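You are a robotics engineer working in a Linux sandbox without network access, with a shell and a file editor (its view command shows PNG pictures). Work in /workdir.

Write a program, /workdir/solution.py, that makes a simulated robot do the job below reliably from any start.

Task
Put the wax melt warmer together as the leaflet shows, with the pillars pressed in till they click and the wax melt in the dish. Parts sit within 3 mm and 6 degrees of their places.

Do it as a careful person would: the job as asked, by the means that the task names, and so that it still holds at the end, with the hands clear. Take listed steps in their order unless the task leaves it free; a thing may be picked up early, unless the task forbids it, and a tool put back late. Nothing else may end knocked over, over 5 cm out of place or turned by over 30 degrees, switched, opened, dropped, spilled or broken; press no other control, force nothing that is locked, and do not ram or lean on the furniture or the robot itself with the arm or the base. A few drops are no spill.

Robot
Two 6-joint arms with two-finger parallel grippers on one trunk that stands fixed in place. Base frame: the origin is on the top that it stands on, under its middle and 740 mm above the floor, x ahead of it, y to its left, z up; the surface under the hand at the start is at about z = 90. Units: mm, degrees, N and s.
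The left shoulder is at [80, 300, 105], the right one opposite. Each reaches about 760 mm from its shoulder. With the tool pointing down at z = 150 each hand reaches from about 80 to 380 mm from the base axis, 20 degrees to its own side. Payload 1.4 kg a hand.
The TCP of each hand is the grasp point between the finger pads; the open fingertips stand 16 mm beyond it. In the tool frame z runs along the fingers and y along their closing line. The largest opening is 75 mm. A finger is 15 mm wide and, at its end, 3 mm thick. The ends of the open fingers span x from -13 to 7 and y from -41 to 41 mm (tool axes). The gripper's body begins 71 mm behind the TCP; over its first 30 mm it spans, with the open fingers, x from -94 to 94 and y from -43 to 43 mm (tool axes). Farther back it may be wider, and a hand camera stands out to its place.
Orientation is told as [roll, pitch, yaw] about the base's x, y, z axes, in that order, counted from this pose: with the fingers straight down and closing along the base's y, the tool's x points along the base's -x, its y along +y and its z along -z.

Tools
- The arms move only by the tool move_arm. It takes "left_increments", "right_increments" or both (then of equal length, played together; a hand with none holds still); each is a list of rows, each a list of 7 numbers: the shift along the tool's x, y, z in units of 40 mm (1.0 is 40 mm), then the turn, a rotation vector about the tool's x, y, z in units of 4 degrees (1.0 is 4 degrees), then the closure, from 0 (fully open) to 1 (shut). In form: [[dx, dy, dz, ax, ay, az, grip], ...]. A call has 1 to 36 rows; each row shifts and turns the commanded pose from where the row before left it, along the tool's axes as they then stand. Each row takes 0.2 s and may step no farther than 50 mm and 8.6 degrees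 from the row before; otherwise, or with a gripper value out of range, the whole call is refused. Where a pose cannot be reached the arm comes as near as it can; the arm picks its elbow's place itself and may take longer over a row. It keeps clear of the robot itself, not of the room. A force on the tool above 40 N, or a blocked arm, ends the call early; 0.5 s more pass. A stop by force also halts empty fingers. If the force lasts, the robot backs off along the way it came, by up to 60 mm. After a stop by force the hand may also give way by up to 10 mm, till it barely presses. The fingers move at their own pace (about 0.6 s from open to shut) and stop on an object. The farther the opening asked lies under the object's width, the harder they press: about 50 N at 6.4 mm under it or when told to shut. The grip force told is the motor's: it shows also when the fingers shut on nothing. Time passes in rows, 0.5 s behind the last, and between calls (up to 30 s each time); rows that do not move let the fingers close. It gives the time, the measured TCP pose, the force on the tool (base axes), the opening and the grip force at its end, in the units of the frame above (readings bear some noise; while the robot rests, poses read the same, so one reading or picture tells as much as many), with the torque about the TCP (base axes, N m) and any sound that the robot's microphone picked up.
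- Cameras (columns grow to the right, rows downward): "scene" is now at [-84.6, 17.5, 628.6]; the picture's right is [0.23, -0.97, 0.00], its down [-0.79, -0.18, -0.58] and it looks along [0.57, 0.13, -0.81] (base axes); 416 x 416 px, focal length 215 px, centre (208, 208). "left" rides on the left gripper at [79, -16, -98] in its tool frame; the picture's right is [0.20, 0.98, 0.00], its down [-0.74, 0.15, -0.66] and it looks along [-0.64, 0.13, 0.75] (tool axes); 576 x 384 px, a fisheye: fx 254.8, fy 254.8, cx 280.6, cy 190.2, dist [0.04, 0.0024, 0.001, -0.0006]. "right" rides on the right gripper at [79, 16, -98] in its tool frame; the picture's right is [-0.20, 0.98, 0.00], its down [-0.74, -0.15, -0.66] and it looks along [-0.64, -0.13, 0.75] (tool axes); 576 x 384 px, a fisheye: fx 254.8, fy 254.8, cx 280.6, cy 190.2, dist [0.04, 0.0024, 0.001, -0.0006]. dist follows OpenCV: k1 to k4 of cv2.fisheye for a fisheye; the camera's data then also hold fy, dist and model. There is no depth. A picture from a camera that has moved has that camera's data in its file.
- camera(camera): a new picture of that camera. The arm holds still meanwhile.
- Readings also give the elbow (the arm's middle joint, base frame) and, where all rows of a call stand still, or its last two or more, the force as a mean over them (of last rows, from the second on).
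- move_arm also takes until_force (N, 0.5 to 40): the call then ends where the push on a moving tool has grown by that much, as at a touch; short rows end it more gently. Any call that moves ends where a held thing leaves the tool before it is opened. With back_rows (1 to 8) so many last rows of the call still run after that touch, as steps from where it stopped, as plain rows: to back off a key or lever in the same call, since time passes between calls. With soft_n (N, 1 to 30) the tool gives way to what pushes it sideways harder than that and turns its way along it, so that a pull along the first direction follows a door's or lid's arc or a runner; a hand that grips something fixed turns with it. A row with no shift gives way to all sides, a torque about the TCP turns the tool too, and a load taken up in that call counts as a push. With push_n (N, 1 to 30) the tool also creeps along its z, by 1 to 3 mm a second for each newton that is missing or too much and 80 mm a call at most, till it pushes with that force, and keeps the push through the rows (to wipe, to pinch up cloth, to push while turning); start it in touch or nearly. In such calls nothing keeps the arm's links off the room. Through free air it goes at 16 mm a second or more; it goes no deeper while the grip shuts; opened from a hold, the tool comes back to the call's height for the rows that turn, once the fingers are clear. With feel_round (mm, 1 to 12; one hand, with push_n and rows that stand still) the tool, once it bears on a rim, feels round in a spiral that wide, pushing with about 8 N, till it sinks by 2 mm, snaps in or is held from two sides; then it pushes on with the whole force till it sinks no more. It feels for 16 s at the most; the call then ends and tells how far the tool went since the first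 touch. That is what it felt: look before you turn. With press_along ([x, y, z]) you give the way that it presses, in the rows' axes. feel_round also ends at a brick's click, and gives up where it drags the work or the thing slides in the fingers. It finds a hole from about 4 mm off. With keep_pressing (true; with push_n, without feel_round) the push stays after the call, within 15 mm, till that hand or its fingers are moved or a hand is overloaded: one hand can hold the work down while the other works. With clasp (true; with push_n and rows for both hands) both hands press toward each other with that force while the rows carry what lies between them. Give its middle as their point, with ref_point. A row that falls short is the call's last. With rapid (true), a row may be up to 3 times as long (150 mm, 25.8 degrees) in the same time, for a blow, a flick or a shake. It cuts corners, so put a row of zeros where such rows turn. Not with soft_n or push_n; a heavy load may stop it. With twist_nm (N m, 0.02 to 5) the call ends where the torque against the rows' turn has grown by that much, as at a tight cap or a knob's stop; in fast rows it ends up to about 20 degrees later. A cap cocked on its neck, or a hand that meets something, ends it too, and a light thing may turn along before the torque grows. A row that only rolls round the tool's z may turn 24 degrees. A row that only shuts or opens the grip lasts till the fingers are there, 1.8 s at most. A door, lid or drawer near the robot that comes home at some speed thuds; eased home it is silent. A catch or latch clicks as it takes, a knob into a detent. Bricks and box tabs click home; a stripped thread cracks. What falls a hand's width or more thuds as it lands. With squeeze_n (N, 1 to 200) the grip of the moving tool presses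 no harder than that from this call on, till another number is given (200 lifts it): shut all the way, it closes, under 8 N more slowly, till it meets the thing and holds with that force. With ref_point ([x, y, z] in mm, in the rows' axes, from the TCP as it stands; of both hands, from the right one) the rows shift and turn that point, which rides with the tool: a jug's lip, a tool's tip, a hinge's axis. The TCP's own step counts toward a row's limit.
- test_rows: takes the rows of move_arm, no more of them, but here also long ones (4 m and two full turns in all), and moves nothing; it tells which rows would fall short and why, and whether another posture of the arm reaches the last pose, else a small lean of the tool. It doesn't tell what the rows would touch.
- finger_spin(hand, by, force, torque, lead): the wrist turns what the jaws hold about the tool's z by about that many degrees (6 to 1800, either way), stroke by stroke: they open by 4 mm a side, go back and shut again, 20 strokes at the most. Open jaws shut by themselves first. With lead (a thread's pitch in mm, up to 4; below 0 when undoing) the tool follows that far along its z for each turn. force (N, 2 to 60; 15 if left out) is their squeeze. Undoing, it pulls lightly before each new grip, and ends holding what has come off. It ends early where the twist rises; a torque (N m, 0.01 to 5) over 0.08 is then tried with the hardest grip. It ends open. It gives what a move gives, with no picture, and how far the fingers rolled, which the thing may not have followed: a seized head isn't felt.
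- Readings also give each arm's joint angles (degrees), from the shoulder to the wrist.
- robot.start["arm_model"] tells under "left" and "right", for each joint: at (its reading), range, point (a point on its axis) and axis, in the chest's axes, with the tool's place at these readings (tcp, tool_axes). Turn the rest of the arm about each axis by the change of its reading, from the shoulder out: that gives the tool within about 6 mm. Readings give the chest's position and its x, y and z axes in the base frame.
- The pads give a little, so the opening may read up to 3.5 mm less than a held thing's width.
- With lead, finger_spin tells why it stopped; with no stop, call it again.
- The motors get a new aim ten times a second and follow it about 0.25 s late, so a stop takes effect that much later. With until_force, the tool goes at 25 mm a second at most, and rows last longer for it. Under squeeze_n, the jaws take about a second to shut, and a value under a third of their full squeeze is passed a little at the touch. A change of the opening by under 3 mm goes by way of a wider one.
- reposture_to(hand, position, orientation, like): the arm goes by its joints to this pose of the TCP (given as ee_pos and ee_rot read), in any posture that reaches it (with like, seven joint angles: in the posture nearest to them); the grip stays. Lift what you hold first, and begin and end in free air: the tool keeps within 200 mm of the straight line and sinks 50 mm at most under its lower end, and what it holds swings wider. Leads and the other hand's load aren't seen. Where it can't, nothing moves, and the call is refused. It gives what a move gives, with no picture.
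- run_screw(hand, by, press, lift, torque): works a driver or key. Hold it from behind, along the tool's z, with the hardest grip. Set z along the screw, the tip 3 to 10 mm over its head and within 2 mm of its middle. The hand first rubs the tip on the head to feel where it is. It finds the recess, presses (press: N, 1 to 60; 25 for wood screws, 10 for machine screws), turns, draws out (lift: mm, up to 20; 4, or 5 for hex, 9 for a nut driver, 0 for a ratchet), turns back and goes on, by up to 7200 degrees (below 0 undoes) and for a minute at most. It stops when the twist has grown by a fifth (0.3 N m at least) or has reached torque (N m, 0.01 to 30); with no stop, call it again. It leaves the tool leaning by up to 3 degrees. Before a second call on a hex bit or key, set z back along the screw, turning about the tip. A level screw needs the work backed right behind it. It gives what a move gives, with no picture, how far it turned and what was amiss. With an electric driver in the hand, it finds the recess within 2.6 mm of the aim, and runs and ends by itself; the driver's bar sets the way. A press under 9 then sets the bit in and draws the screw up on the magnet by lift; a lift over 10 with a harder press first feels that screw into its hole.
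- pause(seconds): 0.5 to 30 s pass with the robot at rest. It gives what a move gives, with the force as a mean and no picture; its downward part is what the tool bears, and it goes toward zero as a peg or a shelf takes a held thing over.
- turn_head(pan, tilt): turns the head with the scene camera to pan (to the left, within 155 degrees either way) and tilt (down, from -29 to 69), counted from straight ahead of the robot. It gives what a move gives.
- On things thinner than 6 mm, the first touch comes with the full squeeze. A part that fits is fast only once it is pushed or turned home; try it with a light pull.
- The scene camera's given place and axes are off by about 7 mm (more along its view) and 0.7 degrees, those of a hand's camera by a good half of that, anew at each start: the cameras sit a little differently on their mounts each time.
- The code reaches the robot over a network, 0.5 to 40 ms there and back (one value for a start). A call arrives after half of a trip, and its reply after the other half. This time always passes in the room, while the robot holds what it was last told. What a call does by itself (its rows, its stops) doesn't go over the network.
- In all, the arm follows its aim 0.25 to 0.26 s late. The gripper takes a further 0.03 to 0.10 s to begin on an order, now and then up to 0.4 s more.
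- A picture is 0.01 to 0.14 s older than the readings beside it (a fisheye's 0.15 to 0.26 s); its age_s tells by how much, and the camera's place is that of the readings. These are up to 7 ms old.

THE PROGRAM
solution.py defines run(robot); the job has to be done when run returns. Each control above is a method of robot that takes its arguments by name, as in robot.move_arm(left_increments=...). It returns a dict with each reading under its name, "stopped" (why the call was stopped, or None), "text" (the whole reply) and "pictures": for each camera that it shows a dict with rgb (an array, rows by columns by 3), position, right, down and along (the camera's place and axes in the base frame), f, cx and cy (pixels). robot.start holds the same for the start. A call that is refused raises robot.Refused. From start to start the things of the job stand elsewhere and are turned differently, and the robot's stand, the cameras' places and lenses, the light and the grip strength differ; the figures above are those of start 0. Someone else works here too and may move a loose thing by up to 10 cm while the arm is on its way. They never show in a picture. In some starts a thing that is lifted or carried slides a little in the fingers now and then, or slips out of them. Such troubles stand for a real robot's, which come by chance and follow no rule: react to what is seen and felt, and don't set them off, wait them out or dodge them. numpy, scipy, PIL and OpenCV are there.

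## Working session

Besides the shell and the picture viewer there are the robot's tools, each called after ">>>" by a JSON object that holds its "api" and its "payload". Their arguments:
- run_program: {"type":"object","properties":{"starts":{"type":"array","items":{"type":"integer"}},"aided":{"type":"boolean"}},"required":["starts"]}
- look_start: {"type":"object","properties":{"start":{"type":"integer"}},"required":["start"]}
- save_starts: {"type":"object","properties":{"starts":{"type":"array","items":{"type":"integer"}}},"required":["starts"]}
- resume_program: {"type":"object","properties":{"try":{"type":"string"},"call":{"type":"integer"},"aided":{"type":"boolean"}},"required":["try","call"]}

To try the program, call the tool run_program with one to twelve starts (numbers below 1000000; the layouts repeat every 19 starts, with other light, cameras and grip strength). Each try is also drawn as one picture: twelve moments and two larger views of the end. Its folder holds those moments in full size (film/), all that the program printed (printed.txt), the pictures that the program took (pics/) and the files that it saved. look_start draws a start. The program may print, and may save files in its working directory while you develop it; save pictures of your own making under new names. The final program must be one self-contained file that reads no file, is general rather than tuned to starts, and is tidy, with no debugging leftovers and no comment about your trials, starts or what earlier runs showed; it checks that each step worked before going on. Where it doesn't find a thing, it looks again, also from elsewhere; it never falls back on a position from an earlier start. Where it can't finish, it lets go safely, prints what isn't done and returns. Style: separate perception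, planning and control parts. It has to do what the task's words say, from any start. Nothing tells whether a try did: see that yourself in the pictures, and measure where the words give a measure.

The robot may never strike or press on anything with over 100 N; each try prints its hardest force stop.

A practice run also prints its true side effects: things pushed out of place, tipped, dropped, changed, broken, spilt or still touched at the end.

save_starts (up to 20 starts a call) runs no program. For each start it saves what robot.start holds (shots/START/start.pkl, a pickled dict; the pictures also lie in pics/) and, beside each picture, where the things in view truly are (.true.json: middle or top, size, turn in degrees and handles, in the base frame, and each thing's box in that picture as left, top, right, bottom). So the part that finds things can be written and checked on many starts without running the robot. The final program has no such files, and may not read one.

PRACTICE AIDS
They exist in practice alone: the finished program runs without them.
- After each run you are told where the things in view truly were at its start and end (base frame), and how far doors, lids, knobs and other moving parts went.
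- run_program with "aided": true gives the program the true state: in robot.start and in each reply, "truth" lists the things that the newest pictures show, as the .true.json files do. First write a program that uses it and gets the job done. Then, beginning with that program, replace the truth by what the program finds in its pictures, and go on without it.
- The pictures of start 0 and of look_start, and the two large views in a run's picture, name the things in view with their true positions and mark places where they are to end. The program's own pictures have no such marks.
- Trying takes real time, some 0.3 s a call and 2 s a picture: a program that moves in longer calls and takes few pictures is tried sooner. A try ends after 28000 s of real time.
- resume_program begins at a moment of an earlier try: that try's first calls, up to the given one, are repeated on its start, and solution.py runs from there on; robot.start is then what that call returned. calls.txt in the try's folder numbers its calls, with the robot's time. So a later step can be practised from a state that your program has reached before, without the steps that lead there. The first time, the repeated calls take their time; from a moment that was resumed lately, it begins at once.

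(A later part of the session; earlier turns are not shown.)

```bash
cd /workdir; cat src/e_*.py
```

```text
# ======================================================================================
# Perception: what stands where
# ======================================================================================

class Thing:
    """A part or a piece of furniture. If it stands on a holder, its pose is told in the holder's frame.

    A tumbled part need not stand upright, nor on the table.
    """

    def __init__(self, shape, where, holder=None, tumbled=False):
        self.shape, self.pose, self.holder, self.tumbled = shape, where, holder, tumbled
        self.members, self.spot, self.seated, self.seen = [], None, False, False

    @property
    def place(self):
        return self.holder.pose @ self.pose if self.holder else self.pose

    @property
    def middle(self):
        return apply(self.place, self.shape.middle)

    def solids(self, without=None):
        return [part.shape.solid().placed(part.place) for part in [self] + self.members if part is not without]

    def edges(self, eye):
        """The edges of it and its members, in its frame, without those that they hide from each other."""
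        parts = [(self.shape, np.eye(4))] + [(member.shape, member.pose) for member in self.members]
        solids = [shape.cover().placed(where) for shape, where in parts]
        rows = [moved_edges(where, shape.edges(apply(inverse(where), eye), self.tumbled)) for shape, where in parts]
        return np.vstack([own[~hidden(eye, own[:, :3], solids[:k] + solids[k + 1:], 1.5)]
                          for k, own in enumerate(rows)])


def tinted(view, shape, points):
    """Tells at which points the view shows a shape's tint."""
    if shape.tint is None:
        return np.ones(len(points), bool)
    colours = view.colours(view.pixels(points))
    return colours @ shape.tint[:3] < colours.mean(1) * (shape.tint.sum() - 0.12)


def score_attitudes(view, edges_at, points, attitudes, spacing):
    """Tries edges at points in attitudes, which are poses about a point with x toward the eye.

    Gives for each point the best score, the attitude that has it, and the bearing of the eye.
    """
    to_camera, toward = inverse(view.pose), view.pose[:3, 3] - points
    pixel = np.percentile(np.linalg.norm(toward, axis=1), 30) / view.focal
    blur = float(np.clip(np.round(1.2 * spacing / pixel) / 2, 0.6, 4.0))
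    bearings = np.degrees(np.arctan2(toward[:, 1], toward[:, 0]))
    facing = to_camera[:3, :3] @ Rotation.from_euler("z", bearings[:, None], degrees=True).as_matrix()
    typical_eye = np.array([np.median(np.hypot(toward[:, 0], toward[:, 1])), 0.0, np.median(toward[:, 2])])
    scores = []
    for attitude in attitudes:
        rows = edges_at(apply(inverse(attitude), typical_eye))
        rows = moved_edges(attitude, rows[::len(rows) // 45 + 1])
        scores.append(edge_scores(view, rows, facing, apply(to_camera, points), blur))
    return np.max(scores, 0), np.argmax(scores, 0), bearings


def score_places(view, shape, centres):
    """How well a shape fits the view when it stands at each of centres, and its best yaw there."""
    scores, yaws = np.zeros(len(centres)), np.zeros(len(centres))
    tried = tinted(view, shape, centres + (0, 0, shape.height))
    if tried.any():
        attitudes = [upright(0, 0, 0, angle) for angle in shape.turns]
        scores[tried], best, bearings = score_attitudes(view, shape.outline, centres[tried], attitudes,
                                                        max(shape.spacing, shape.lever / 25.0))
        yaws[tried] = bearings + np.take(shape.turns, best)
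    if shape is not LEAFLET:
        likely = scores > 0.1
        around = direction(np.arange(0.0, 360.0, 22.5)) * (shape.radius + 10.0) + shape.middle
        scores[likely] *= np.minimum(view.bare(view.pixels(centres[likely, None] + around)).mean(1) / 0.75, 1.0)
    return scores, yaws


class Hunt:
    """Searches some views for a part that may lie anyhow: each view makes guesses, and all of them judge."""

    GUESSES, SHAKES, FARTHEST, LEAST_MERIT = 3, 700, 480.0, 0.25

    def __init__(self, views, shape, solids):
        self.views, self.shape, self.solids = views, shape, solids
        self.spacing = float(np.clip(shape.radius / 6.0, 3.5, 7.0))
        self.attitudes = []
        for tilt in shape.tilts:
            swing = max(shape.radius / 2, shape.height / 2) * np.sin(np.radians(tilt))
            count = int(np.pi * swing / self.spacing * (2.0 if swing < 30.0 else 1.0)) + 1
            self.attitudes += [pose(rotation=turn(2, 360.0 * k / count) @ turn(1, tilt)) @ pose(-shape.middle)
                               for k in range(count)]

    def best(self, centre, reach):
        """The merit and the pose of the best find near a point."""
        grid = square_grid(reach, self.spacing) + (centre[0], centre[1], 0.0)
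        grid = grid[within_reach(grid) & (np.linalg.norm((grid - centre)[:, :2], axis=1) < reach)]
        levels = [grid + (0, 0, height) for height in (45.0, 80.0, 120.0)]
        middles = np.vstack([grid + (0, 0, 15.0)] + [level[self._gaps(level) < 25.0] for level in levels])
        middles = middles[self._gaps(middles) > 0.0]
        finds = [self._shake(guess, view) for view in self.views for guess in self._guesses(view, middles)]
        return max(finds, key=lambda find: find[0], default=(0.0, None))

    def _gaps(self, points):
        return np.min([solid.distance(points) for solid in self.solids] + [np.full(len(points), np.inf)], 0)

    def _guesses(self, view, middles):
        eye = view.pose[:3, 3]
        middles = middles[view.shows(view.pixels(middles)) & (np.linalg.norm(middles - eye, axis=1) < self.FARTHEST)]
        middles = middles[tinted(view, self.shape, middles) & view.busy(middles, self.shape.radius + 5.0)]
        middles = middles[~hidden(eye, middles, self.solids + view.blockers_placed(), 0.0)]
        if not len(middles):
            return
        scores, best, bearings = score_attitudes(view, lambda eye: self.shape.edges(eye, True), middles,
                                                 self.attitudes, self.spacing)
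        rays = unit(middles - eye)
        for _ in range(self.GUESSES):
            k = scores.argmax()
            if scores[k] < 0.15:
                return
            yield upright(*middles[k], bearings[k]) @ self.attitudes[best[k]]
            scores[np.linalg.norm(np.cross(middles - eye, rays[k]), axis=1) < 0.7 * self.shape.radius + 8.0] = 0.0

    def _shake(self, where, source):
        """Shakes a pose ever less, and most along the line of sight. Gives its merit and where it settles."""
        random, shape = np.random.default_rng(0), self.shape
        ray = unit(apply(where, shape.middle) - source.pose[:3, 3])
        for size, blur in ((1.0, 2.5), (0.7, 2.0), (0.45, 1.5), (0.25, 1.5), (0.12, 1.5)):
            noise = random.normal(0.0, size, (self.SHAKES, 6))
            turns = Rotation.from_rotvec(noise[:, 3:] * (12.0, 12.0, 0.0), degrees=True)
            shifts = 2.5 * noise[:, :3] + np.outer(18.0 * noise[:, 5], ray)
            rotations = where[:3, :3] @ turns.as_matrix()
            middles = apply(where, shape.middle) + shifts
            scores = self._scores(where, rotations, middles - rotations @ shape.middle, blur)
            best = np.argsort(scores)[-4:]
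            where = pose(middles[best].mean(0), where[:3, :3] @ turns[best].mean().as_matrix()) @ pose(-shape.middle)
        points = apply(where, shape.points())
        borne = abs(min(points[:, 2].min(), max(self._gaps(points).min(), 0.0))) < 9.0
        return float(scores.max()) * (1.0 if borne else 0.5), where

    def _scores(self, where, rotations, positions, blur):
        """How well poses near a given one meet all views, the nearer ones counting more."""
        total, weights = np.zeros(len(positions)), 0.3
        for view in self.views:
            eye, to_camera = view.pose[:3, 3], inverse(view.pose)
            rows = self.shape.edges(apply(inverse(where), eye), True)
            points = apply(where, rows[:, :3])
            shown = view.shows(view.pixels(points)) & ~hidden(eye, points, self.solids + view.blockers_placed(), 1.5)
            if shown.sum() >= 10:
                weight, rows = shown.mean() * min(250.0 / np.linalg.norm(where[:3, 3] - eye), 1.0) ** 2, rows[shown]
                total += weight * edge_scores(view, rows[::len(rows) // 50 + 1], to_camera[:3, :3] @ rotations,
                                              apply(to_camera, positions), blur)
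                weights += weight
        return total / weights


def within_reach(points):
    """Tells which points of the table lie before the robot and could be reached by an arm."""
    reach = np.min([np.linalg.norm(points[:, :2] - shoulder(side)[:2], axis=1) for side in SIDES], 0)
    return (reach > 70.0) & (reach < 680.0) & (points[:, 0] > 20.0) & (np.hypot(points[:, 0], points[:, 1]) > 70.0)


class World:
    """Keeps the things, finds them in views and learns the robot's errors from each sighting."""

    GOOD_SHARE, GOOD_COUNT, MOST_SURPRISE = 0.55, 16, 5.0

    def __init__(self, cameras):
        self.things, self.calibration = {}, Calibration(cameras)

    def solids(self, without=None):
        return [solid for thing in self.things.values() for solid in thing.solids(without)]

    def add(self, part):
        if part.holder:
            part.holder.members.append(part)
        else:
            self.things[part.shape] = part

    def remove(self, part):
        if part.holder:
            part.holder.members.remove(part)
        else:
            del self.things[part.shape]

    def parts(self, shape):
        return [part for thing in self.things.values() for part in [thing] + thing.members if part.shape is shape]

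    def place(self, view):
        view.pose = view.camera.place(view)[0]

    def sight_fingers(self, view, opening):
        """Learns from the open fingers in a view how the camera sits on its hand."""
        expected, covariance = self.calibration.expect(view, None)
        rows = finger_edges(inverse(expected)[:3, 3], opening)
        places = np.vstack([square_grid(10.0, 1.25) + (0, 0, depth) for depth in range(-15, 16, 3)]) + expected[:3, 3]
        scores = edge_scores(view, rows, np.broadcast_to(expected[:3, :3], (len(places), 3, 3)), places, 2.5)
        fit = Fit(view, lambda where: rows, expected, covariance, pose(places[scores.argmax()], expected[:3, :3]))
        if fit.share < 0.8 or fit.surprise > self.MOST_SURPRISE:
            return False
        self.calibration.add(view, None, fit)
        return True

    def sight_held(self, view, load):
        """Fits a part in the fingers, also if it has slid or turned there. Gives the fit, if any."""
        to_camera, carry = inverse(view.camera.mount), adjoint(inverse(load.gripped))
        around = view.fingers + [solid.placed(inverse(view.pose)) for solid in self.solids()]

        def edges_at(where):
            rows = load.shape.edges(inverse(where)[:3, 3])
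            return rows[~hidden(np.zeros(3), apply(where, rows[:, :3]), around, 0.5)]

        def fitted(expected, spread):
            return Fit(view, edges_at, to_camera @ expected, (carry * np.square(spread)) @ carry.T,
                       reaches=(3, 3, 2, 2), tolerance=load.shape.tolerance)

        fit = fitted(load.gripped, load.spread)
        down = -(view.pose @ to_camera)[2, :3] * (1.0, 0.0, 1.0)
        sinks = np.arange(-5.0, 1.1) if load.borne else np.arange(-3.0, 12.1)
        slips = np.array(list(itertools.product(sinks, np.arange(-3.0, 3.1), np.arange(-20.0, 20.1))))
        pinch = pose((0.0, 0.0, 10.0))
        turned = {angle: pinch @ pose(rotation=turn(1, angle)) @ inverse(pinch) @ load.gripped for angle in set(slips[:, 2])}
        slid = np.array([turned[angle] for angle in slips[:, 2]])
        slid[:, :3, 3] += np.outer(slips[:, 0], down) + np.outer(slips[:, 1], np.cross((0, 1, 0), down))
        seen = to_camera @ slid
        scores = edge_scores(view, edges_at(to_camera @ load.gripped), seen[:, :3, :3], seen[:, :3, 3], 1.0)
        guess = slid[np.argmax(scores - np.abs(slips) @ (0.003, 0.012, 0.003))]
        other = fitted(guess, load.spread)
        if other.count > 1.1 * fit.count + 2 and other.share > fit.share and self._good(other):
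            fit, load.gripped = other, view.camera.mount @ other.pose
        if not self._good(fit):
            return None
        load.pose = view.camera.mount @ fit.pose
        return fit

    def sight_member(self, view, member):
        """Fits one member on its own, just after its holder was sighted. Gives its pose in the holder's frame."""
        to_camera = inverse(view.pose)
        around = [solid.placed(to_camera) for solid in self.solids(without=member)] + view.blockers
        middle = apply(to_camera @ member.place, (0.0, 0.0, member.shape.height - 1.0))
        around = [solid for solid in around if solid.distance(middle) > 0.0 or isinstance(solid, Cup)]

        def edges_at(where):
            rows = member.shape.edges(inverse(where)[:3, 3])
            return rows[~hidden(np.zeros(3), apply(where, rows[:, :3]), around, 1.5)]

        expected = to_camera @ member.place
        for start, spread in ((expected, (1.0, 1.0, 0.4, 0.4, 0.4, 1.0)),
                              (self._slide(view, edges_at, expected, 10.0), (5.0, 5.0, 1.5, 2.0, 2.0, 2.0))):
            fit = Fit(view, edges_at, expected, np.diag(spread) ** 2, start, tolerance=member.shape.tolerance)
            if self._good(fit):
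                return inverse(member.holder.pose) @ view.pose @ fit.pose
        return None

    def _good(self, fit):
        return fit.share >= self.GOOD_SHARE and fit.count >= self.GOOD_COUNT and fit.surprise <= self.MOST_SURPRISE

    def locate(self, view, thing):
        """Finds a thing in a view, where it was or wherever nearby it has been moved to."""
        if self.sight(view, thing):
            return True
        if thing.tumbled:
            return self.hunt([view], thing.shape, thing.middle, 120.0) and bool(self.sight(view, thing))
        return bool(self.discover([view], thing.shape, 2.0, centre=thing.pose[:3, 3], reach=150.0, slack=0.0))

    def hunt(self, views, shape, centre, reach, leniency=1.0):
        """Searches the views for a part that may lie anyhow near a point. Tells whether it is found."""
        for view in views:
            self.place(view)
        thing = self.things.get(shape) or Thing(shape, None, tumbled=True)
        merit, where = Hunt(views, shape, self.solids(without=thing)).best(centre, reach)
        if merit * leniency < Hunt.LEAST_MERIT:
            return False
        self.things[shape], thing.pose, thing.spot = thing, where, None
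        return True

    def sight_landmarks(self, view):
        """Learns from the things at rest in a view where its camera is."""
        for thing in self.things.values():
            if thing.spot and not thing.tumbled and thing.shape is not LEAFLET and view.shows(view.pixels(thing.middle)):
                self.sight(view, thing)
                thing.pose = thing.spot.pose

    def take_stock(self, views, shape, leniency):
        """Finds a shape in views from all round: where it was, near there, or anywhere on the table."""
        views = [view for view in views if shape is not LEAFLET or view.joints is None]
        thing, found = self.things.get(shape), False
        if thing:
            nearest = sorted(views, key=lambda view: np.linalg.norm(view.pose[:3, 3] - thing.pose[:3, 3]))
            found = (sum(self.sight(view, thing) is not None for view in nearest) >= min(len(views) - 1, 2)
                     or self.discover(views, shape, 2.0, centre=thing.pose[:3, 3], reach=150.0, slack=shape.slack))
        if not found:
            self.discover(views, shape, leniency, slack=shape.slack)
        for thing in self.things.values():
            thing.pose = thing.spot.pose if thing.spot else thing.pose

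    def discover(self, views, shape, leniency=1.0, **region):
        """Searches the views for a shape and keeps the first find that bears a closer fit."""
        for merit, where in self.search(views, shape, **region):
            if merit * leniency < shape.least_merit:
                break
            thing = self.things.get(shape) or Thing(shape, where)
            if shape is RACK and shape not in self.things:
                thing.members = [Thing(PILLAR, slot, thing) for slot in RACK.slots]
            yaw = bearing(thing.pose[:2, 0])
            if len(shape.turns) > 1:
                yaw += wrap(bearing(where[:2, 0]) - yaw, shape.period)
            where = upright(where[0, 3], where[1, 3], 0.0, yaw)
            found = False
            for view in sorted(views, key=lambda view: np.linalg.norm(view.pose[:3, 3] - where[:3, 3])):
                found = self.sight(view, thing, None if found else where) is not None or found
            if found:
                self.things[shape], thing.pose = thing, thing.spot.pose if len(views) > 1 else thing.pose
                return thing
        return None

    def search(self, views, shape, centre=(350.0, 50.0, 0.0), reach=560.0, slack=6.0):
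        """The likeliest places of a shape on the table, over all views, as scores and poses."""
        grid = square_grid(reach, shape.spacing) + (centre[0], centre[1], 0.0)
        side, grow = int(round(len(grid) ** 0.5)), 2 * int(slack / shape.spacing) + 1
        others = [solid for thing in self.things.values() if thing.shape is not shape for solid in thing.solids()]
        free = np.flatnonzero(within_reach(grid))
        for solid in others:
            free = free[solid.distance(grid[free] + (0, 0, 4.0)) > -2.0]
        total, count, best, yaws, first, second = np.zeros((6, len(grid)))
        for view in views:
            self.place(view)
            tops = grid[free] + (0, 0, shape.height)
            shown = view.shows(view.pixels(tops))
            seen = free[shown][~hidden(view.pose[:3, 3], tops[shown], others + view.blockers_placed(), 2.0)]
            scores = np.zeros(len(grid))
            scores[seen], turned = score_places(view, shape, grid[seen])
            yaws[seen] = np.where(scores[seen] > best[seen], turned, yaws[seen])
            best = np.maximum(best, scores)
            scores = cv2.dilate(scores.reshape(side, side), np.ones((grow, grow))).ravel()
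            first, second = np.maximum(first, scores), np.maximum(second, np.minimum(first, scores))
            total[seen] += scores[seen]
            count[seen] += 1
        merit, found = (total / (count + 0.3) + np.where(count > 1, second, 0.7 * first)) / 2, []
        while len(found) < 4 and merit.max() > 0.1:
            away = np.linalg.norm(grid - grid[merit.argmax()], axis=1)
            index = np.argmax(np.where(away <= 1.5 * slack + shape.spacing, best, 0.0))
            found.append((float(merit.max()), upright(*grid[index], yaws[index])))
            merit[away < shape.radius + 2 * slack + 10.0] = 0.0
        return found

    def visible_edges(self, view, thing):
        """A function that gives the edges of a thing that the view can show at a pose in its frame."""
        to_camera = inverse(view.pose)
        solids = [solid.placed(to_camera) for other in self.things.values() if other is not thing
                  for solid in other.solids()] + view.blockers

        def edges_at(where):
            rows = thing.edges(inverse(where)[:3, 3])
            return rows[~hidden(np.zeros(3), apply(where, rows[:, :3]), solids, 2.5)]
        return edges_at

    def sight(self, view, thing, guess=None):
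        """Fits a thing near its last place, or near guess, and notes where it is. Gives the fit, if any."""
        self.place(view)
        shape, edges_at = thing.shape, self.visible_edges(view, thing)
        known = thing.spot if guess is None else None
        spot = known or Spot(shape, thing.pose if guess is None else guess, 4.0, not thing.tumbled)
        expected, covariance = self.calibration.expect(view, spot)
        start = self._slide(view, edges_at, expected, np.clip(3 * np.sqrt(covariance[:3, :3].trace()), 6.0, 60.0))
        if start is None:
            return None
        if thing.tumbled:
            start = self._tumble(view, shape, edges_at, start)
        if shape.period:
            start = self._spin(view, thing, edges_at, start)
        spots = [known] * bool(known) + [Spot(shape, view.pose @ start)]
        for spot in spots + [Spot(shape, view.pose @ start, 15.0, False)] * thing.tumbled:
            expected, covariance = self.calibration.expect(view, spot)
            fit = Fit(view, edges_at, expected, covariance, start if shape.period else spun_like(start, expected),
                      tolerance=shape.tolerance)
            if self._good(fit):
                self.calibration.add(view, spot, fit)
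                self.place(view)
                thing.spot, thing.pose = spot, view.pose @ fit.pose
                return fit
        return None

    @staticmethod
    def _slide(view, edges_at, where, reach):
        """Slides a pose over the table to where its edges meet the picture best."""
        rows = edges_at(where)
        if len(rows) < 12:
            return None
        pixel = np.linalg.norm(where[:3, 3]) / view.focal
        blur = 1.5 if reach < 15 * pixel else 2.5
        places = where[:3, 3] + square_grid(reach, max(blur * pixel * 0.8, reach / 25)) @ view.pose[:3, :3]
        scores = edge_scores(view, rows[::len(rows) // 120 + 1],
                             np.broadcast_to(where[:3, :3], (len(places), 3, 3)), places, blur)
        return pose(places[scores.argmax()], where[:3, :3])

    @staticmethod
    def _tumble(view, shape, edges_at, where):
        """Lets a pose tilt freely, and turns it end over end if it then meets the picture better."""
        fits = [Fit(view, edges_at, start, np.diag([8.0, 8.0, 8.0, 10.0, 10.0, 0.1]) ** 2, reaches=(7, 6, 5, 4, 3, 2),
                    tolerance=shape.tolerance) for start in (where, where @ shape.flip)[:2 - shape.reversible]]
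        return max(fits, key=lambda fit: fit.count * (1.7 - 0.7 / max(fit.share, 0.1))).pose

    @staticmethod
    def _spin(view, thing, edges_at, where):
        """Turns a pose to the yaw at which its edges meet the picture best."""
        if thing.shape in (BASE, RING):
            where = Fit(view, edges_at, where, np.diag([5.0, 5.0, 3.0, 1.0, 1.0, 0.1]) ** 2, reaches=(4, 3)).pose
        half = 60.0 if thing.shape in (BASE, RING) else 12.0
        eye = inverse(where)[:3, 3]
        rows = [thing.shape.marks(eye) if half > 12 else thing.shape.edges(eye)]
        rows += [moved_edges(member.pose, member.shape.edges(apply(inverse(member.pose), eye)))
                 for member in thing.members if member.shape is PILLAR]
        angles = np.arange(-half, half, 1.0)
        spins = where[:3, :3] @ Rotation.from_euler("z", angles[:, None], degrees=True).as_matrix()
        scores = edge_scores(view, np.vstack(rows), spins, np.broadcast_to(where[:3, 3], (len(angles), 3)), 1.0)
        return pose(where[:3, 3], spins[np.argmax(scores - 0.03 * np.abs(angles) / half)])
```

```bash
cd /workdir; cat src/f_*.py
```

```text
# ======================================================================================
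# Planning: grips, postures and routes
# ======================================================================================

@dataclass
class Grip:
    """How a part is taken and set down.

    width: of what the fingers close on; opening: before they close; tips: the fingertips' height over the
    part's underside; waist: the height at which it is taken if it lies; pinch: how far beyond the TCP the
    pads meet it; entry: how deep it goes into its seat; aside: how far its middle lies from the fingers;
    lift: what draws it out of where it stands; headroom: the height over the seat at which it arrives;
    release: how far the fingers open to let it go; play: how far beside its seat it may be seen when it
    is down; guided: whether its seat centres it; steepest: the most pitch at which it fits into its seat.
    """

    shape: Shape
    width: float
    opening: float
    tips: float
    waist: float
    pinch: float
    squeeze: float
    entry: float
    aside: float = 0.0
    lift: float = 16.0
    headroom: float = 30.0
    release: float = 10.0
    play: float = 4.5
    guided: bool = True
    steepest: float = 52.0

    def opening_for(self, part):
        """The fingers open less for a part that may lie close to others."""
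        cramped = part.tumbled or (part.holder and part.holder.shape is BASE)
        return min(self.width + self.release + 3.0, self.opening) if cramped else self.opening

    def crosswise(self, part):
        return is_lying(part) and not self.aside

    def tool(self, part, heading, pitch, side=0.0):
        """The tool's pose on a part: as near to a heading and a pitch as lets it close square to the axis.

        side picks the side of a ring, or shifts the fingers along a pillar that lies.
        """
        if self.crosswise(part):
            rotation = hand_rotation(heading - wrap(heading - bearing(part[:3, 2]), 180.0), pitch)
            pinch = (np.max(FINGERTIP @ -rotation[2]) - min(self.shape.radius - 2.0, 10.0)) / -rotation[2, 2]
            return pose(apply(part, (0.0, 0.0, self.waist + 15.0 * side)) - pinch * rotation[:, 2], rotation)
        tips = self.tips
        if tilt_of(part) > 90.0:
            part = part @ self.shape.flip
            tips = tips if self.shape.reversible else max(self.shape.height - self.waist - 6.0, 3.0)
        rotation = hand_rotation(heading, pitch)
        local = part[:3, :3].T @ squaring(rotation[:, 1], part[:3, 2]) @ rotation
        reach = (local @ (0.0, side * self.aside, self.pinch)) * (1.0, 1.0, 0.0)
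        return part @ pose((0.0, 0.0, tips + np.max(FINGERTIP @ -local[2])) - reach, local)

    def held(self, tool, part):
        """The part's pose in the tool frame once the fingers have shut and so centred it."""
        held = inverse(tool) @ part
        if self.shape.reversible and held[2, 2] > 0.0:
            held = held @ self.shape.flip
        if not self.aside:
            held = pose(rotation=squaring(held[:3, 2], np.array([0.0, 1.0, 0.0]))) @ held
            held[1, 3] = 0.0
        return held

    def seating_cost(self, held):
        """What speaks against setting a part into its seat the way it is held."""
        tool = inverse(held)
        pitch = 180.0 - tilt_of(tool)
        if pitch > self.steepest or apply(tool, FINGERTIP)[:, 2].min() < 0.5 * self.tips - 2.0:
            return np.inf
        return (max(pitch - 50.0, 0.0) / 5.0) ** 2


FINGERTIP = np.array([[7.0, 0.0, 17.0], [-6.0, 0.0, 15.0]])
GRIPS = {grip.shape: grip for grip in (
    Grip(TEALIGHT, 38.0, 62.0, 6.8, 8.0, 11.0, 14.0, 5.0, headroom=22.0),
    Grip(PILLAR, 15.0, 40.0, 61.0, 58.0, 0.0, 60.0, 11.0, lift=22.0, headroom=36.0, steepest=68.0),
    Grip(RING, 29.0, 50.0, 1.3, 4.5, 11.0, 45.0, 9.0, aside=39.5, headroom=24.0),
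    Grip(DISH, 58.0, 75.0, 15.0, 21.0, 7.0, 22.0, 11.0, headroom=26.0),
    Grip(MELT, 28.0, 52.0, 7.0, 9.5, 10.0, 12.0, 17.0, headroom=32.0, release=6.0, play=1.8, guided=False))}
APPROACH = 45.0


def box_points(low, high, spacing):
    """Points on the surface of a box."""
    lines = [np.linspace(a, b, int((b - a) / spacing) + 2) for a, b in zip(low, high)]
    points = np.stack(np.meshgrid(*lines), -1).reshape(-1, 3)
    return points[((points == low) | (points == high)).any(1)]


def finger_points(opening):
    points = []
    for depth in (16.0, 8.0, -2.0, -12.0, -22.0, -34.0, -46.0, -58.0):
        rear, thick = -17.5 + 0.81 * depth, 7.2 - 0.3 * depth
        across = [(x, 0.0) for x in np.linspace(rear, 8.0, int((8.0 - rear) / 12) + 2)] + [(8.0, thick), (rear / 2, thick / 2)]
        points += [(x, sign * (opening / 2 + y), depth) for x, y in across for sign in (-1, 1)]
    return np.array(points)


class Planner:
    """Chooses postures and routes for one arm that keep its hand and load clear of everything."""

    PITCHES = (15.0, 10.0, 20.0, 5.0, 25.0, 30.0, 35.0, 40.0, -5.0, 45.0, 50.0, -12.0, -20.0, -27.0, -33.0)
    TWISTS = np.arange(-105.0, 106.0, 15.0)
    LEAST_ROOM, AMPLE_ROOM = 4.0, 20.0

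    def __init__(self, model, obstacles, opening, load=None, give=0.0):
        """load is the shape of what the hand holds and its pose there. The fingers may come nearer by give."""
        self.model, self.side, self.obstacles, self.give = model, model.side, obstacles, give
        camera = box_points((-14.0,) * 3, (14.0,) * 3, 14.0) + model.mount[:3, 3]
        bracket = np.linspace(model.mount[:3, 3], (10.0, 0.0, -130.0), 6)
        self.body = np.vstack([box_points((-94.0, -66.0, -100.0), (14.0, 66.0, -60.0), 17.0),
                               box_points((-80.0, -38.0, -230.0), (-8.0, 38.0, -120.0), 38.0), camera, bracket])
        self.points = np.vstack([self.body, finger_points(opening)]
                                + ([apply(load[1], load[0].points())] if load else []))

    def azimuth(self, point):
        return bearing(point[:2] - shoulder(self.side)[:2])

    def radius(self, point):
        return float(np.linalg.norm(point[:2] - shoulder(self.side)[:2]))

    def reaches(self, tool, margin=0.0):
        joints = self.model.joints(tool)
        return bool(np.all(joints > JOINT_LOW + margin) and np.all(joints < JOINT_HIGH - margin))

    def room(self, tool, passing=False):
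        """The room round the hand and its load. At work, guided by sight, the fingers need less of it."""
        points, split = apply(tool, self.points), len(self.body)
        gaps = points[:, 2].copy()
        if not passing:
            gaps[split:] = np.where(gaps[split:] < -0.5, -self.give, np.inf)
        for solid in self.obstacles + link_solids(self.side, joints_for(self.side, tool))[:1]:
            if solid.distance(tool[:3, 3]) < 200.0:
                gaps = np.minimum(gaps, solid.distance(points))
        return float(min(gaps[:split].min() - 3.0, (gaps[split:].min() + self.give) * (1.0 if passing else 2.0)))

    def posture_cost(self, tools):
        """How awkward it is to work at the first of these poses and to pass through the others."""
        if not all(self.reaches(tool, 1.0) for tool in tools) or any(self.model.balks_at(tool) for tool in tools):
            return np.inf
        room = min(self.room(tool) for tool in tools)
        if room < self.LEAST_ROOM:
            return np.inf
        joints = self.model.joints(tools[0])
        return ((joints[5] / 55.0) ** 2 + (max(self.AMPLE_ROOM - room, 0.0) / 7.0) ** 2
                + (max(50.0 - joints[2], 0.0) / 12.0) ** 2 + (max(joints[2] - 150.0, 0.0) / 12.0) ** 2
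                + (self.radius(tools[0][:3, 3]) / 400.0) ** 2)

    def taking_cost(self, grip, tool):
        return self.posture_cost([tool, backed(tool, APPROACH), raised(tool, grip.lift)])

    def _twists(self, held, place):
        """The turns about the axis of an upright place that let the hand face about away from the shoulder."""
        closing = (place @ inverse(held))[:3, 1]
        return self.azimuth(place[:3, 3]) - bearing(np.cross(closing, (0, 0, 1))) + self.TWISTS

    def _best(self, grip, tools, extra):
        costs = [cost + self.posture_cost([tool, raised(tool, grip.headroom), backed(raised(tool, 12.0), 30.0)])
                 for tool, cost in zip(tools, extra)]
        return tools[int(np.argmin(costs))], min(costs)

    def best_seating(self, grip, held, seat):
        """The best tool pose, and its cost, that puts a held part on its seat."""
        cost, period = grip.seating_cost(held), grip.shape.period
        if not np.isfinite(cost):
            return None, cost
        turns = np.arange(0.0, 360.0, period) if period else self._twists(held, seat)
        return self._best(grip, [seat @ upright(0, 0, 0, angle) @ inverse(held) for angle in turns], [cost] * len(turns))

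    def best_laying(self, grip, held, stop):
        """The best tool pose, and its cost, that lays a held part on the table. It may be let go leaning."""
        shape, lying = grip.shape, is_lying(stop)
        turns = 90.0 - bearing(inverse(held)[:3, 1]) + np.array([0.0, 180.0]) if lying else self._twists(held, stop)
        topples = abs(90.0 * lying - np.degrees(np.arctan2(2 * shape.radius, shape.height)))
        middle, tools, costs = pose(apply(held, shape.middle)), [], []
        for angle in turns:
            level = stop @ upright(0, 0, 0, angle) @ inverse(held)
            pitch = np.degrees(np.arctan2(-level[2, 0], -level[2, 2]))
            for lean in np.arange(0.0, min(0.55 * topples, 33.0, max(abs(pitch) - 20.0, 1.0)), 6.0):
                tool = level @ middle @ pose(rotation=turn(1, lean * np.sign(pitch))) @ inverse(middle)
                tools.append(raised(tool, -shape.lowest(tool @ held)))
                costs.append((lean / 15.0) ** 2 + (4.0 if topples < 15.0 else 0.0))
        return self._best(grip, tools, costs)

    def viewpoint(self, point, twist):
        """A pose from which the hand's camera looks at a point from near by, past the fingers, or None."""
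        sight = turn(1, -20.0)[:, 2]
        for distance, less, pitch in itertools.product((230.0, 290.0, 350.0), (1.0, 0.5), (0, 10, -10, 20, -20, 30, 40)):
            rotation = hand_rotation(self.azimuth(point) + less * twist, pitch)
            tool = pose(point - rotation @ (self.model.mount[:3, 3] + distance * sight), rotation)
            if self.reaches(tool, 2.0) and not self.model.balks_at(tool) and self.room(tool, True) > 15.0:
                return tool
        return None

    def perch(self, tool, radius, height):
        """A pose in the same direction from the shoulder, tipped only as far as the height needs."""
        azimuth = self.azimuth(tool[:3, 3])
        position = shoulder(self.side) * (1, 1, 0) + radius * direction(azimuth) + (0, 0, height)
        for tip in (0.0, 5.0, -8.0, 10.0, -16.0, 15.0, 20.0, 25.0):
            perch = pose(position, turn(2, azimuth) @ turn(1, -tip) @ turn(2, -azimuth) @ tool[:3, :3])
            if self.reaches(perch, 1.0):
                return perch
        return None

    def through(self, stations):
        """Poses in short steps along the joint-space legs between stations."""
        path = [stations[0]]
        for start, end in zip(stations, stations[1:]):
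            first, last = self.model.joints(start), self.model.joints(end)
            step = step_between(start, end)
            count = int(max(np.linalg.norm(step[:3]) / 22.0, np.linalg.norm(step[3:]) / 5.0,
                            np.abs(last - first).max() / 7.0, abs(last[0] - first[0]) * self.radius(end[:3, 3]) / 1300.0)) + 1
            if np.abs(step).max() > 0.05:
                path += [self.model.tool(first + (last - first) * k / count) for k in range(1, count + 1)]
        return path

    def route(self, start, goal):
        """The best way to a goal: it swings at the smaller of the two reaches and rises only as needed."""
        ends = [(tool, self.radius(tool[:3, 3]), tool[2, 3]) for tool in (start, goal)]
        inner, low = min(end[1] for end in ends), min(end[2] for end in ends)
        swing = abs(wrap(self.azimuth(start[:3, 3]) - self.azimuth(goal[:3, 3])))
        options = [[start, goal]] if swing < 12.0 else []
        for radius, height in itertools.product({max(inner, 170.0), max(inner - 90.0, 170.0), 200.0},
                                                (low, low + 30.0, low + 60.0, 165.0, 200.0, 235.0)):
            perches = [self.perch(tool, radius, height) for tool, _, _ in ends]
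            rises = [self.perch(tool, own, height) if height > level + 5.0 else None for tool, own, level in ends]
            if height >= low and all(perch is not None for perch in perches):
                for first, last in itertools.product(*[[None] + [rise] * (rise is not None) for rise in rises]):
                    options.append([station for station in (start, first, *perches, last, goal) if station is not None])
        least = min(self.room(start, True) - 1.5, self.room(goal, True) - 1.5, self.LEAST_ROOM + 2.0)
        best, best_cost = None, np.inf
        for stations in sorted(options, key=self._length):
            cost = self._length(stations) / 60.0
            if cost >= best_cost:
                break
            path = self.through(stations)
            for tool in path[1:-1]:
                room = self.room(tool, True)
                cost += np.inf if room < least else (max(self.AMPLE_ROOM - room, 0.0) / 6.0) ** 2
                if cost >= best_cost:
                    break
            else:
                best, best_cost = path, cost
        return best or self._detour(start, goal, least)

    def _detour(self, start, goal, least):
        """Grows a tree of clear legs through random poses from each end, till the two trees meet."""
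        def clear(first, last):
            return all(self.room(tool, True) >= least for tool in self.through([first, last])[1:])

        random, trees = np.random.default_rng(0), ([[start]], [[goal]])
        for growing in itertools.islice(itertools.cycle((0, 1)), 900):
            branch = trees[growing][random.integers(len(trees[growing]))]
            station = shifted(branch[-1], random.normal((0, 0, 30), 30.0)) @ step_pose(random.normal(0, (0, 0, 0, 2, 6, 10)))
            if station[2, 3] > 260.0 or not self.reaches(station, 1.0) or not clear(branch[-1], station):
                continue
            trees[growing].append(branch + [station])
            other = max(trees[1 - growing][-6:], key=lambda branch: branch[-1][2, 3])
            if clear(station, other[-1]):
                stations = (branch + [station] + other[::-1])[::1 - 2 * growing]
                for k in range(len(stations) - 2, 0, -1):
                    if clear(stations[k - 1], stations[k + 1]):
                        del stations[k]
                return self.through(stations)
        return None

    @staticmethod
    def _length(stations):
        return sum(np.linalg.norm(step_between(start, end) * (1, 1, 1, 2, 2, 2)) for start, end in zip(stations, stations[1:]))


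# ======================================================================================
# Planning: which arm moves which part where
# ======================================================================================

STEPS = (TEALIGHT, PILLAR, PILLAR, PILLAR, RING, DISH, MELT)
SEATS = {TEALIGHT: [pose((0.0, 0.0, 17.0))], PILLAR: [pose(hole + (0.0, 0.0, 11.0)) for hole in HOLES],
         RING: [pose((0.0, 0.0, 100.0))], DISH: [pose((0.0, 0.0, 98.0))], MELT: [pose((0.0, 0.0, 113.5))]}


class Dispatcher:
    """Plans transfers. A target is a Thing that is not there yet: on the base, or on the table."""

    LEAST_COST, EASY, RELAY_COST, CHANGE_COST = 2.0, 10.0, 3.0, 2.0

    def __init__(self, world, models):
        self.world, self.models = world, models

    def obstacles(self, at, without=None):
        """What a hand keeps clear of at a part or target. On the base, that is only the other pillars."""
        stand = self.world.things.get(BASE)
        if at.holder is not stand:
            return self.world.solids(without) + FIXED_SOLIDS
        solids = [solid for thing in self.world.things.values() if thing is not stand for solid in thing.solids(without)]
        return solids + FIXED_SOLIDS + (stand.solids(without)[1:] if at.shape is PILLAR else [])

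    def setting(self, model, held, target, without=None):
        """The best tool pose, and its cost, that puts a held part on a target."""
        grip = GRIPS[target.shape]
        planner = Planner(model, self.obstacles(target, without), grip.width + grip.release)
        return (planner.best_seating if target.holder else planner.best_laying)(grip, held, target.place)

    def transfer(self, model, part, target, gone=None):
        """The best way for an arm to take a part for a target: its cost, and its heading, pitch and side."""
        grip, place, best, gone = GRIPS[part.shape], part.place, (np.inf, None), gone or part
        taking = Planner(model, self.obstacles(part, gone), grip.opening_for(part), give=2.5 * part.tumbled)
        azimuth, crosswise = taking.azimuth(place[:3, 3]), grip.crosswise(place)
        twists = wrap(bearing(place[:3, 2]) - azimuth + np.array([0.0, 180.0])) if crosswise else taking.TWISTS
        sides = (1.0, -1.0) if grip.aside else (0.0, -1.0, 1.0) if crosswise and part.shape is PILLAR else (0.0,)
        turn_matters = part.tumbled or bool(part.shape.period and target and target.holder)
        for side, pitch in itertools.product(sides, Planner.PITCHES):
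            tipping, setting = (pitch / 30.0) ** 2 + abs(side) if crosswise else ((pitch - 13.0) / 14.0) ** 2, None
            for twist in sorted(twists, key=abs):
                if tipping + (twist / 80.0) ** 2 + (0.0 if turn_matters else setting or 0.0) >= best[0]:
                    break
                how = (azimuth + twist, pitch, side)
                tool = grip.tool(place, *how)
                cost = tipping + taking.taking_cost(grip, tool)
                if cost < best[0] and target and (setting is None or turn_matters):
                    setting = self.setting(model, grip.held(tool, place), target, gone)[1]
                if cost + (setting or 0.0) < best[0]:
                    best = (cost + (setting or 0.0), how)
        return best

    def seats(self, shape, side):
        """The free seats of a shape, those farthest from an arm first."""
        stand = self.world.things[BASE]
        taken = [member.pose[:3, 3] for member in stand.members if member.shape is shape and member.seated]
        free = [Thing(shape, seat, stand) for seat in SEATS[shape]
                if all(np.linalg.norm(seat[:3, 3] - place) > 10.0 for place in taken)]
        return sorted(free, key=lambda seat: -np.linalg.norm(seat.place[:3, 3] - shoulder(side)))

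    def stops(self, shape, sides, count, lying, without=None):
        """Bare places on the table that suit these arms best: to stand on and, if asked, to lie on."""
        grid, size = square_grid(280.0, 35.0) + (290.0, 0.0, 0.0), max(shape.radius, lying * shape.height / 2)
        grid = grid[(grid[:, 0] > 120.0) & (grid[:, 0] < 420.0)]
        gaps = np.min([solid.distance(grid + (0, 0, 4.0)) for solid in self.world.solids(without) + FIXED_SOLIDS], 0)
        cost = (np.maximum(size + 70.0 - gaps, 0.0) / 20.0) ** 2 + sum(
            ((np.linalg.norm(grid - shoulder(side) * (1, 1, 0), axis=1) - 290.0) / 100.0) ** 2 for side in sides)
        places = [grid[k] for k in np.argsort(cost) if gaps[k] > size + 25.0][:count]
        stops = [Thing(shape, pose(place), tumbled=lying) for place in places]
        for place, twist in itertools.product(places * lying, (55.0, -55.0, 0.0, 90.0, -90.0)):
            rotation = turn(2, bearing(place - shoulder(sides[-1])) + twist) @ turn(1, 90.0)
            stops.append(Thing(shape, shape.at_rest(pose(place, rotation) @ pose(-shape.middle)), tumbled=True))
        return stops

    def to_seat(self, model, part, gone=None):
        """The cost at which an arm gets a part into a seat in one move, and that seat."""
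        best = (np.inf, None)
        for rank, seat in enumerate(self.seats(part.shape, model.side)):
            cost = self.transfer(model, part, seat, gone)[0] + 3.0 * rank
            best = (cost, seat) if cost < best[0] else best
            if best[0] < self.EASY:
                break
        return best

    def onward(self, model, stop, gone):
        """The cost at which an arm gets a part from a stop into a seat. A flat part must stand up on the way."""
        if stop.shape is PILLAR or not is_lying(stop.pose):
            return self.to_seat(model, stop, gone)[0]
        standing = Thing(stop.shape, pose(stop.middle * (1, 1, 0)))
        return self.RELAY_COST + self.transfer(model, stop, standing, gone)[0] + self.onward(model, standing, gone)

    def next_move(self, shape, working):
        """The side, part and target of the next move: to the part's seat or, if that is too hard, part way."""
        def first_part(side):
            parts = [part for part in self.world.parts(shape) if not part.seated]
            return min(parts, key=lambda part: (part.holder is self.world.things.get(RACK),
                                                np.linalg.norm(part.place[:3, 3] - shoulder(side))))

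        moves = []
        for side, model in self.models.items():
            cost, seat = self.to_seat(model, first_part(side))
            moves.append((cost + self.CHANGE_COST * (side != working), side, first_part(side), seat))
        best = min(moves, key=lambda move: move[0])
        for first, second in itertools.product(self.models, self.models) if best[0] > self.EASY else ():
            part = first_part(first)
            taking = self.RELAY_COST + self.transfer(self.models[first], part, None)[0]
            for stop in self.stops(shape, (first, second), 4, tilt_of(part.place) > 45.0, part) if taking < best[0] else ():
                cost = self.RELAY_COST + self.transfer(self.models[first], part, stop)[0]
                if cost + self.LEAST_COST < best[0]:
                    cost += self.onward(self.models[second], stop, part)
                    best = min(best, (cost, first, part, stop), key=lambda move: move[0])
        return best[1:] if np.isfinite(best[0]) else None

    def target_for_load(self, side, load, to_seat):
        """A seat, or else a place on the table, that an arm can reach with what it holds."""
        seats = self.seats(load.shape, side) if to_seat else []
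        for target in seats + self.stops(load.shape, (side,), 12, True):
            if np.isfinite(self.setting(self.models[side], load.pose, target)[1]):
                return target
        return None
```

```bash
cd /workdir; cat src/g_*.py; cat dev/trace.py
```

```text
# ======================================================================================
# Control: one arm, moved in true poses
# ======================================================================================

class Trouble(Exception):
    """A step did not work out."""


class Link:
    """The line to the robot. It counts the clicks that the microphone picks up."""

    def __init__(self, robot):
        self.robot, self.start, self.clicks = robot, robot.start, 0

    def call(self, name, **arguments):
        try:
            reply = getattr(self.robot, name)(**arguments)
        except self.robot.Refused as refusal:
            raise Trouble(f"the robot refused a call: {refusal}") from refusal
        self.clicks += any(sound in reply.get("heard", "") for sound in ("snap", "click"))
        return reply


class Load:
    """A part in the fingers. Its poses are told in the tool frame: as it was gripped, and as last seen."""

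    def __init__(self, shape, gripped, width):
        self.shape, self.gripped, self.pose, self.width = shape, gripped, gripped, width
        self.borne, self.tries = False, 0
        self.spread = (0.8, 1.2, 0.6, 2.0, 1.5, 2.0) if shape is RING else (0.6, 0.25, 0.6, 0.5, 1.0, 0.5)


class Arm:
    MOST_ROWS = 36
    WIND_UP = np.array([0.8, 0.0, 0.0, 0.0, 0.9, 0.9])

    def __init__(self, link, side, losses):
        """In losses it notes, by shape, where a part has slipped out of its fingers."""
        self.link, self.side, self.losses, self.load = link, side, losses, None
        self._note(link.start)
        self.closure, self.aim = 0.0, self.told
        self.model = ArmModel(side, inverse(self.told) @ View(link.start["pictures"][side]).told_pose)

    def _note(self, reply):
        rotation = Rotation.from_euler("xyz", reply[self.side + "_ee_rot"], degrees=True).as_matrix()
        self.told = pose(reply[self.side + "_ee_pos"], rotation @ POINTING_DOWN)
        self.opening = reply[self.side + "_gripper_width"]
        if self.load and self.opening < self.load.width - 4.0:
            lost, self.load = self.load, None
            self.losses[lost.shape] = apply(self.pose @ lost.pose, lost.shape.middle)
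            raise Trouble(f"the {lost.shape.name} slipped out of the fingers")

    @property
    def joints(self):
        return joints_for(self.side, self.told)

    @property
    def pose(self):
        return self.model.tool(self.joints)

    def solids(self):
        return link_solids(self.side, self.joints) + [solid.placed(self.pose) for solid in hand_solids(self.opening)]

    def settle(self):
        self._note(self.link.call("pause", seconds=0.5))

    def _send(self, steps, **options):
        """Sends steps as rows. Gives the reason if they were not all made."""
        rows = [[*map(float, np.r_[step[:3] / 40.0, step[3:] / 4.0]), float(self.closure)] for step in steps]
        for first in range(0, len(rows), self.MOST_ROWS):
            reply = self.link.call("move_arm", **{self.side + "_increments": rows[first:first + self.MOST_ROWS]}, **options)
            self._note(reply)
            if any("out of reach" in key for key in reply):
                return "out of reach"
            if reply["stopped"]:
                return reply["stopped"]
        return None

    def follow(self, path, pace=30.0, **options):
        """Goes through true poses, at most pace mm a row. Tells whether a force that was asked for stopped it."""
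        steps, last = [], self.told
        for goal in path:
            goal = forward(self.side, self.model.joints(goal))
            whole = step_between(last, goal)
            count = int(max(np.linalg.norm(whole[:3]) / pace, np.linalg.norm(whole[3:]) / 7.0)) + 1
            marks = [last @ step_pose(whole * k / count) for k in range(count + 1)]
            steps += [step_between(start, end) for start, end in zip(marks, marks[1:])]
            last = goal
        reason = self._send(steps, **options)
        self.aim = self.told if reason else last
        if reason == "out of reach":
            if np.linalg.norm(step_between(self.told, last)) > 4.0:
                self.model.refused.append(path[-1])
                raise Trouble(f"the {self.side} arm does not get there")
        elif reason and "until_force" not in options:
            raise Trouble(f"the {self.side} arm was stopped: {reason}")
        return reason not in (None, "out of reach")

    def edge_to(self, goal):
        """Comes down to goal with every joint arriving from the same side, so that its friction repeats."""
        self.follow([self.model.tool(self.model.joints(raised(goal, 6.0)) + self.WIND_UP), goal], pace=6.5)

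    def lower(self, goal, force):
        """Takes the load slowly to goal or till it meets that force, and then stops pressing."""
        self.load.borne = True
        self.follow([goal], pace=3.0, until_force=force)
        lead = step_between(self.aim, self.told)
        if np.linalg.norm(lead[:3]) > 1.8:
            self._send([lead])

    def lift(self, height):
        if self.load:
            self.load.borne = False
        self.follow([raised(self.pose, height)], pace=6.0)

    def open_to(self, opening):
        self.load, self.closure = None, float(np.clip(1.0 - opening / FULL_OPENING, 0.0, 1.0))
        self._send([np.zeros(6)])

    def shut(self, squeeze):
        self.closure = 1.0
        self._send([np.zeros(6)] * 2, squeeze_n=squeeze)


# ---------------- development tracing (not part of the final program) ----------------
import pickle, traceback, time, sys
np.set_printoptions(precision=2, suppress=True, linewidth=220)
class Trace:
    out=None; calls=[]; npic=0; fits=[]; view=None
def say(*a): print(*a,file=Trace.out,flush=True)
class Recorder:
    def __init__(s,robot):
        s._r=robot;s.start=robot.start;s.Refused=robot.Refused;Trace.calls.append(('start',{},s._slim(robot.start)))
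    def _slim(s,r):
        r=dict(r)
        if r.get('pictures'):
            r['pictures']={k:dict(v,rgb=cv2.imencode('.png',np.asarray(v['rgb']))[1]) for k,v in r['pictures'].items()}
        return r
    def __getattr__(s,name):
        def call(**kw):
            r=getattr(s._r,name)(**kw);Trace.calls.append((name,kw,s._slim(r)));n=len(Trace.calls)-1
            if name=='camera': say(f"#{n} picture {kw['camera']}");Trace.truth=r.get('truth')
            elif name=='pause' and 'heard' in r: say(f"#{n} pause",r['heard'])
            elif name!='pause':
                h='left' if 'left_increments' in kw else 'right'
                extra={k:v for k,v in r.items() if k not in s.start and k!='taken' and 'stopped' not in k and 'allow' not in k and 'mean' not in k}
                say(f"#{n} {name} {h} n={len(kw.get(h+'_increments',[]))} t={r.get('time_s')}",{k:v for k,v in kw.items() if 'increments' not in k} or '',r.get(h+'_ee_pos'),'F',r.get(h+'_force'),'w',r.get(h+'_gripper_width'),r.get(h+'_gripper_force'),(r['stopped'] or '')[:95],extra or '')
            return r
        return call
_fit=Fit.__init__
def _fit_init(s,view,*a,**k):
    _fit(s,view,*a,**k);Trace.last=s
Fit.__init__=_fit_init
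def _note(view,name,ok):
    f=Trace.last
    if f is None: return 'no fit'
    if hasattr(f,'rows'): Trace.fits.append((view.number,name,ok,view.project(apply(f.pose,f.rows[:,:3])).astype(np.float32),f.matched))
    return f"{'ok ' if ok else 'BAD'} sh {f.share:.2f} n {f.count} sur {f.surprise:.1f}"
_view=View.__init__
def _view_init(s,p): _view(s,p);s.number=len(Trace.calls)-1
View.__init__=_view_init
def _wrap(cls,name,report):
    old=getattr(cls,name)
    def new(s,*a,**k):
        Trace.last=None;r=old(s,*a,**k);report(s,r,*a,**k);return r
    setattr(cls,name,new)
def _p(T): return f"{T[:3,3]} yaw {bearing(T[:2,0]):.1f} tilt {tilt_of(T):.1f}"
_wrap(World,'sight',lambda s,r,view,thing,guess=None: say(f"    sight #{view.number} {thing.shape.name}",_note(view,thing.shape.name,r is not None),_p(thing.pose) if r else ''))
def _held(s,view,load):
    g0=load.gripped
    if not hasattr(load,'first'): load.first=g0
    r=_sh(s,view,load);Trace.last=r or Trace.last
    Trace.held.append((view.number,load.shape.name,inverse(view.camera.mount)@load.pose,view.camera.mount,g0,view.pose,[(x.normals,x.offsets) for x in view.fingers]))
    say(f"    held {load.shape.name} {'SLIP' if load.gripped is not g0 else ''}",_note(view,'held',r is not None),step_between(np.eye(4),load.pose@inverse(load.first)));return r
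_sh=World.sight_held;World.sight_held=_held
_wrap(World,'sight',lambda s,r,view,thing,guess=None: Trace.seen.append((view.number,thing.shape.name,inverse(view.pose)@thing.pose,None,None,view.pose,[(x.normals,x.offsets) for x in view.blockers],len(thing.members))) if r else None)
_wrap(Assembler,'offset',lambda s,r,*a: say("    offset",np.array(r)))
_wrap(World,'sight_member',lambda s,r,view,m: say(f"    member {m.shape.name}",_note(view,'member',r is not None),step_between(m.pose,r) if r is not None else ''))
_wrap(World,'search',lambda s,r,views,shape,**k: say(f"    search {shape.name}",[(round(m,2),p[:2,3].round().tolist()) for m,p in r]))
_wrap(Dispatcher,'next_move',lambda s,r,*a: say("    move",(r[0],r[1].place[:3,3].round(),r[2].place[:3,3].round()) if r else None))
_wrap(Assembler,'hover',lambda s,r,*a: say("    how",np.round(r)))
_wrap(Planner,'_detour',lambda s,r,*a: say("    DETOUR",r and len(r)))
def _enter(name):
    old=getattr(Assembler,name)
    def new(s,*a,**k):
        say(f"== {name}",*[getattr(x,'side',None) or getattr(x,'name',None) or getattr(getattr(x,'shape',None),'name','') for x in a]);return old(s,*a,**k)
    setattr(Assembler,name,new)
for _n in ('take','put','survey','withdraw'): _enter(_n)
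_nm=Assembler.next_move
def _next(s): say('== fit_part',s.steps_left()[0].name);return _nm(s)
Assembler.next_move=_next
_trouble=Trouble.__init__
def _trouble_init(s,*a): say('!! TROUBLE',*a);_trouble(s,*a)
Trouble.__init__=_trouble_init
_ainit=Assembler.__init__
def _a_init(s,robot): _ainit(s,robot);Trace.job=s
Assembler.__init__=_a_init
_run=run
def run(robot):
    Trace.out=open('dev.txt','w');Trace.calls=[];Trace.fits=[];Trace.held=[];Trace.seen=[];t0=time.process_time()
    try: _run(Recorder(robot))
    except Exception:
        say(traceback.format_exc());print(traceback.format_exc().strip().split('\n')[-1][-150:])
    for a in Trace.job.arms.values(): say('model',a.side,a.model.values)
    say('cpu',time.process_time()-t0)
    ids={};cal=Trace.job.world.calibration
    S=[(getattr(st.camera,'side','scene'),st.joints,st.told_pose,None if spot is None else ids.setdefault(spot,len(ids)),None if spot is None else spot.pose,p,step,cov) for st,spot,p,step,cov in cal.sightings]
    pickle.dump(dict(S=S,mount={s:a.model.told_mount for s,a in Trace.job.arms.items()},values={s:a.model.values for s,a in Trace.job.arms.items()},seen=Trace.seen,calls=Trace.calls,fits=Trace.fits,held=Trace.held),open('log.pkl','wb'))
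```

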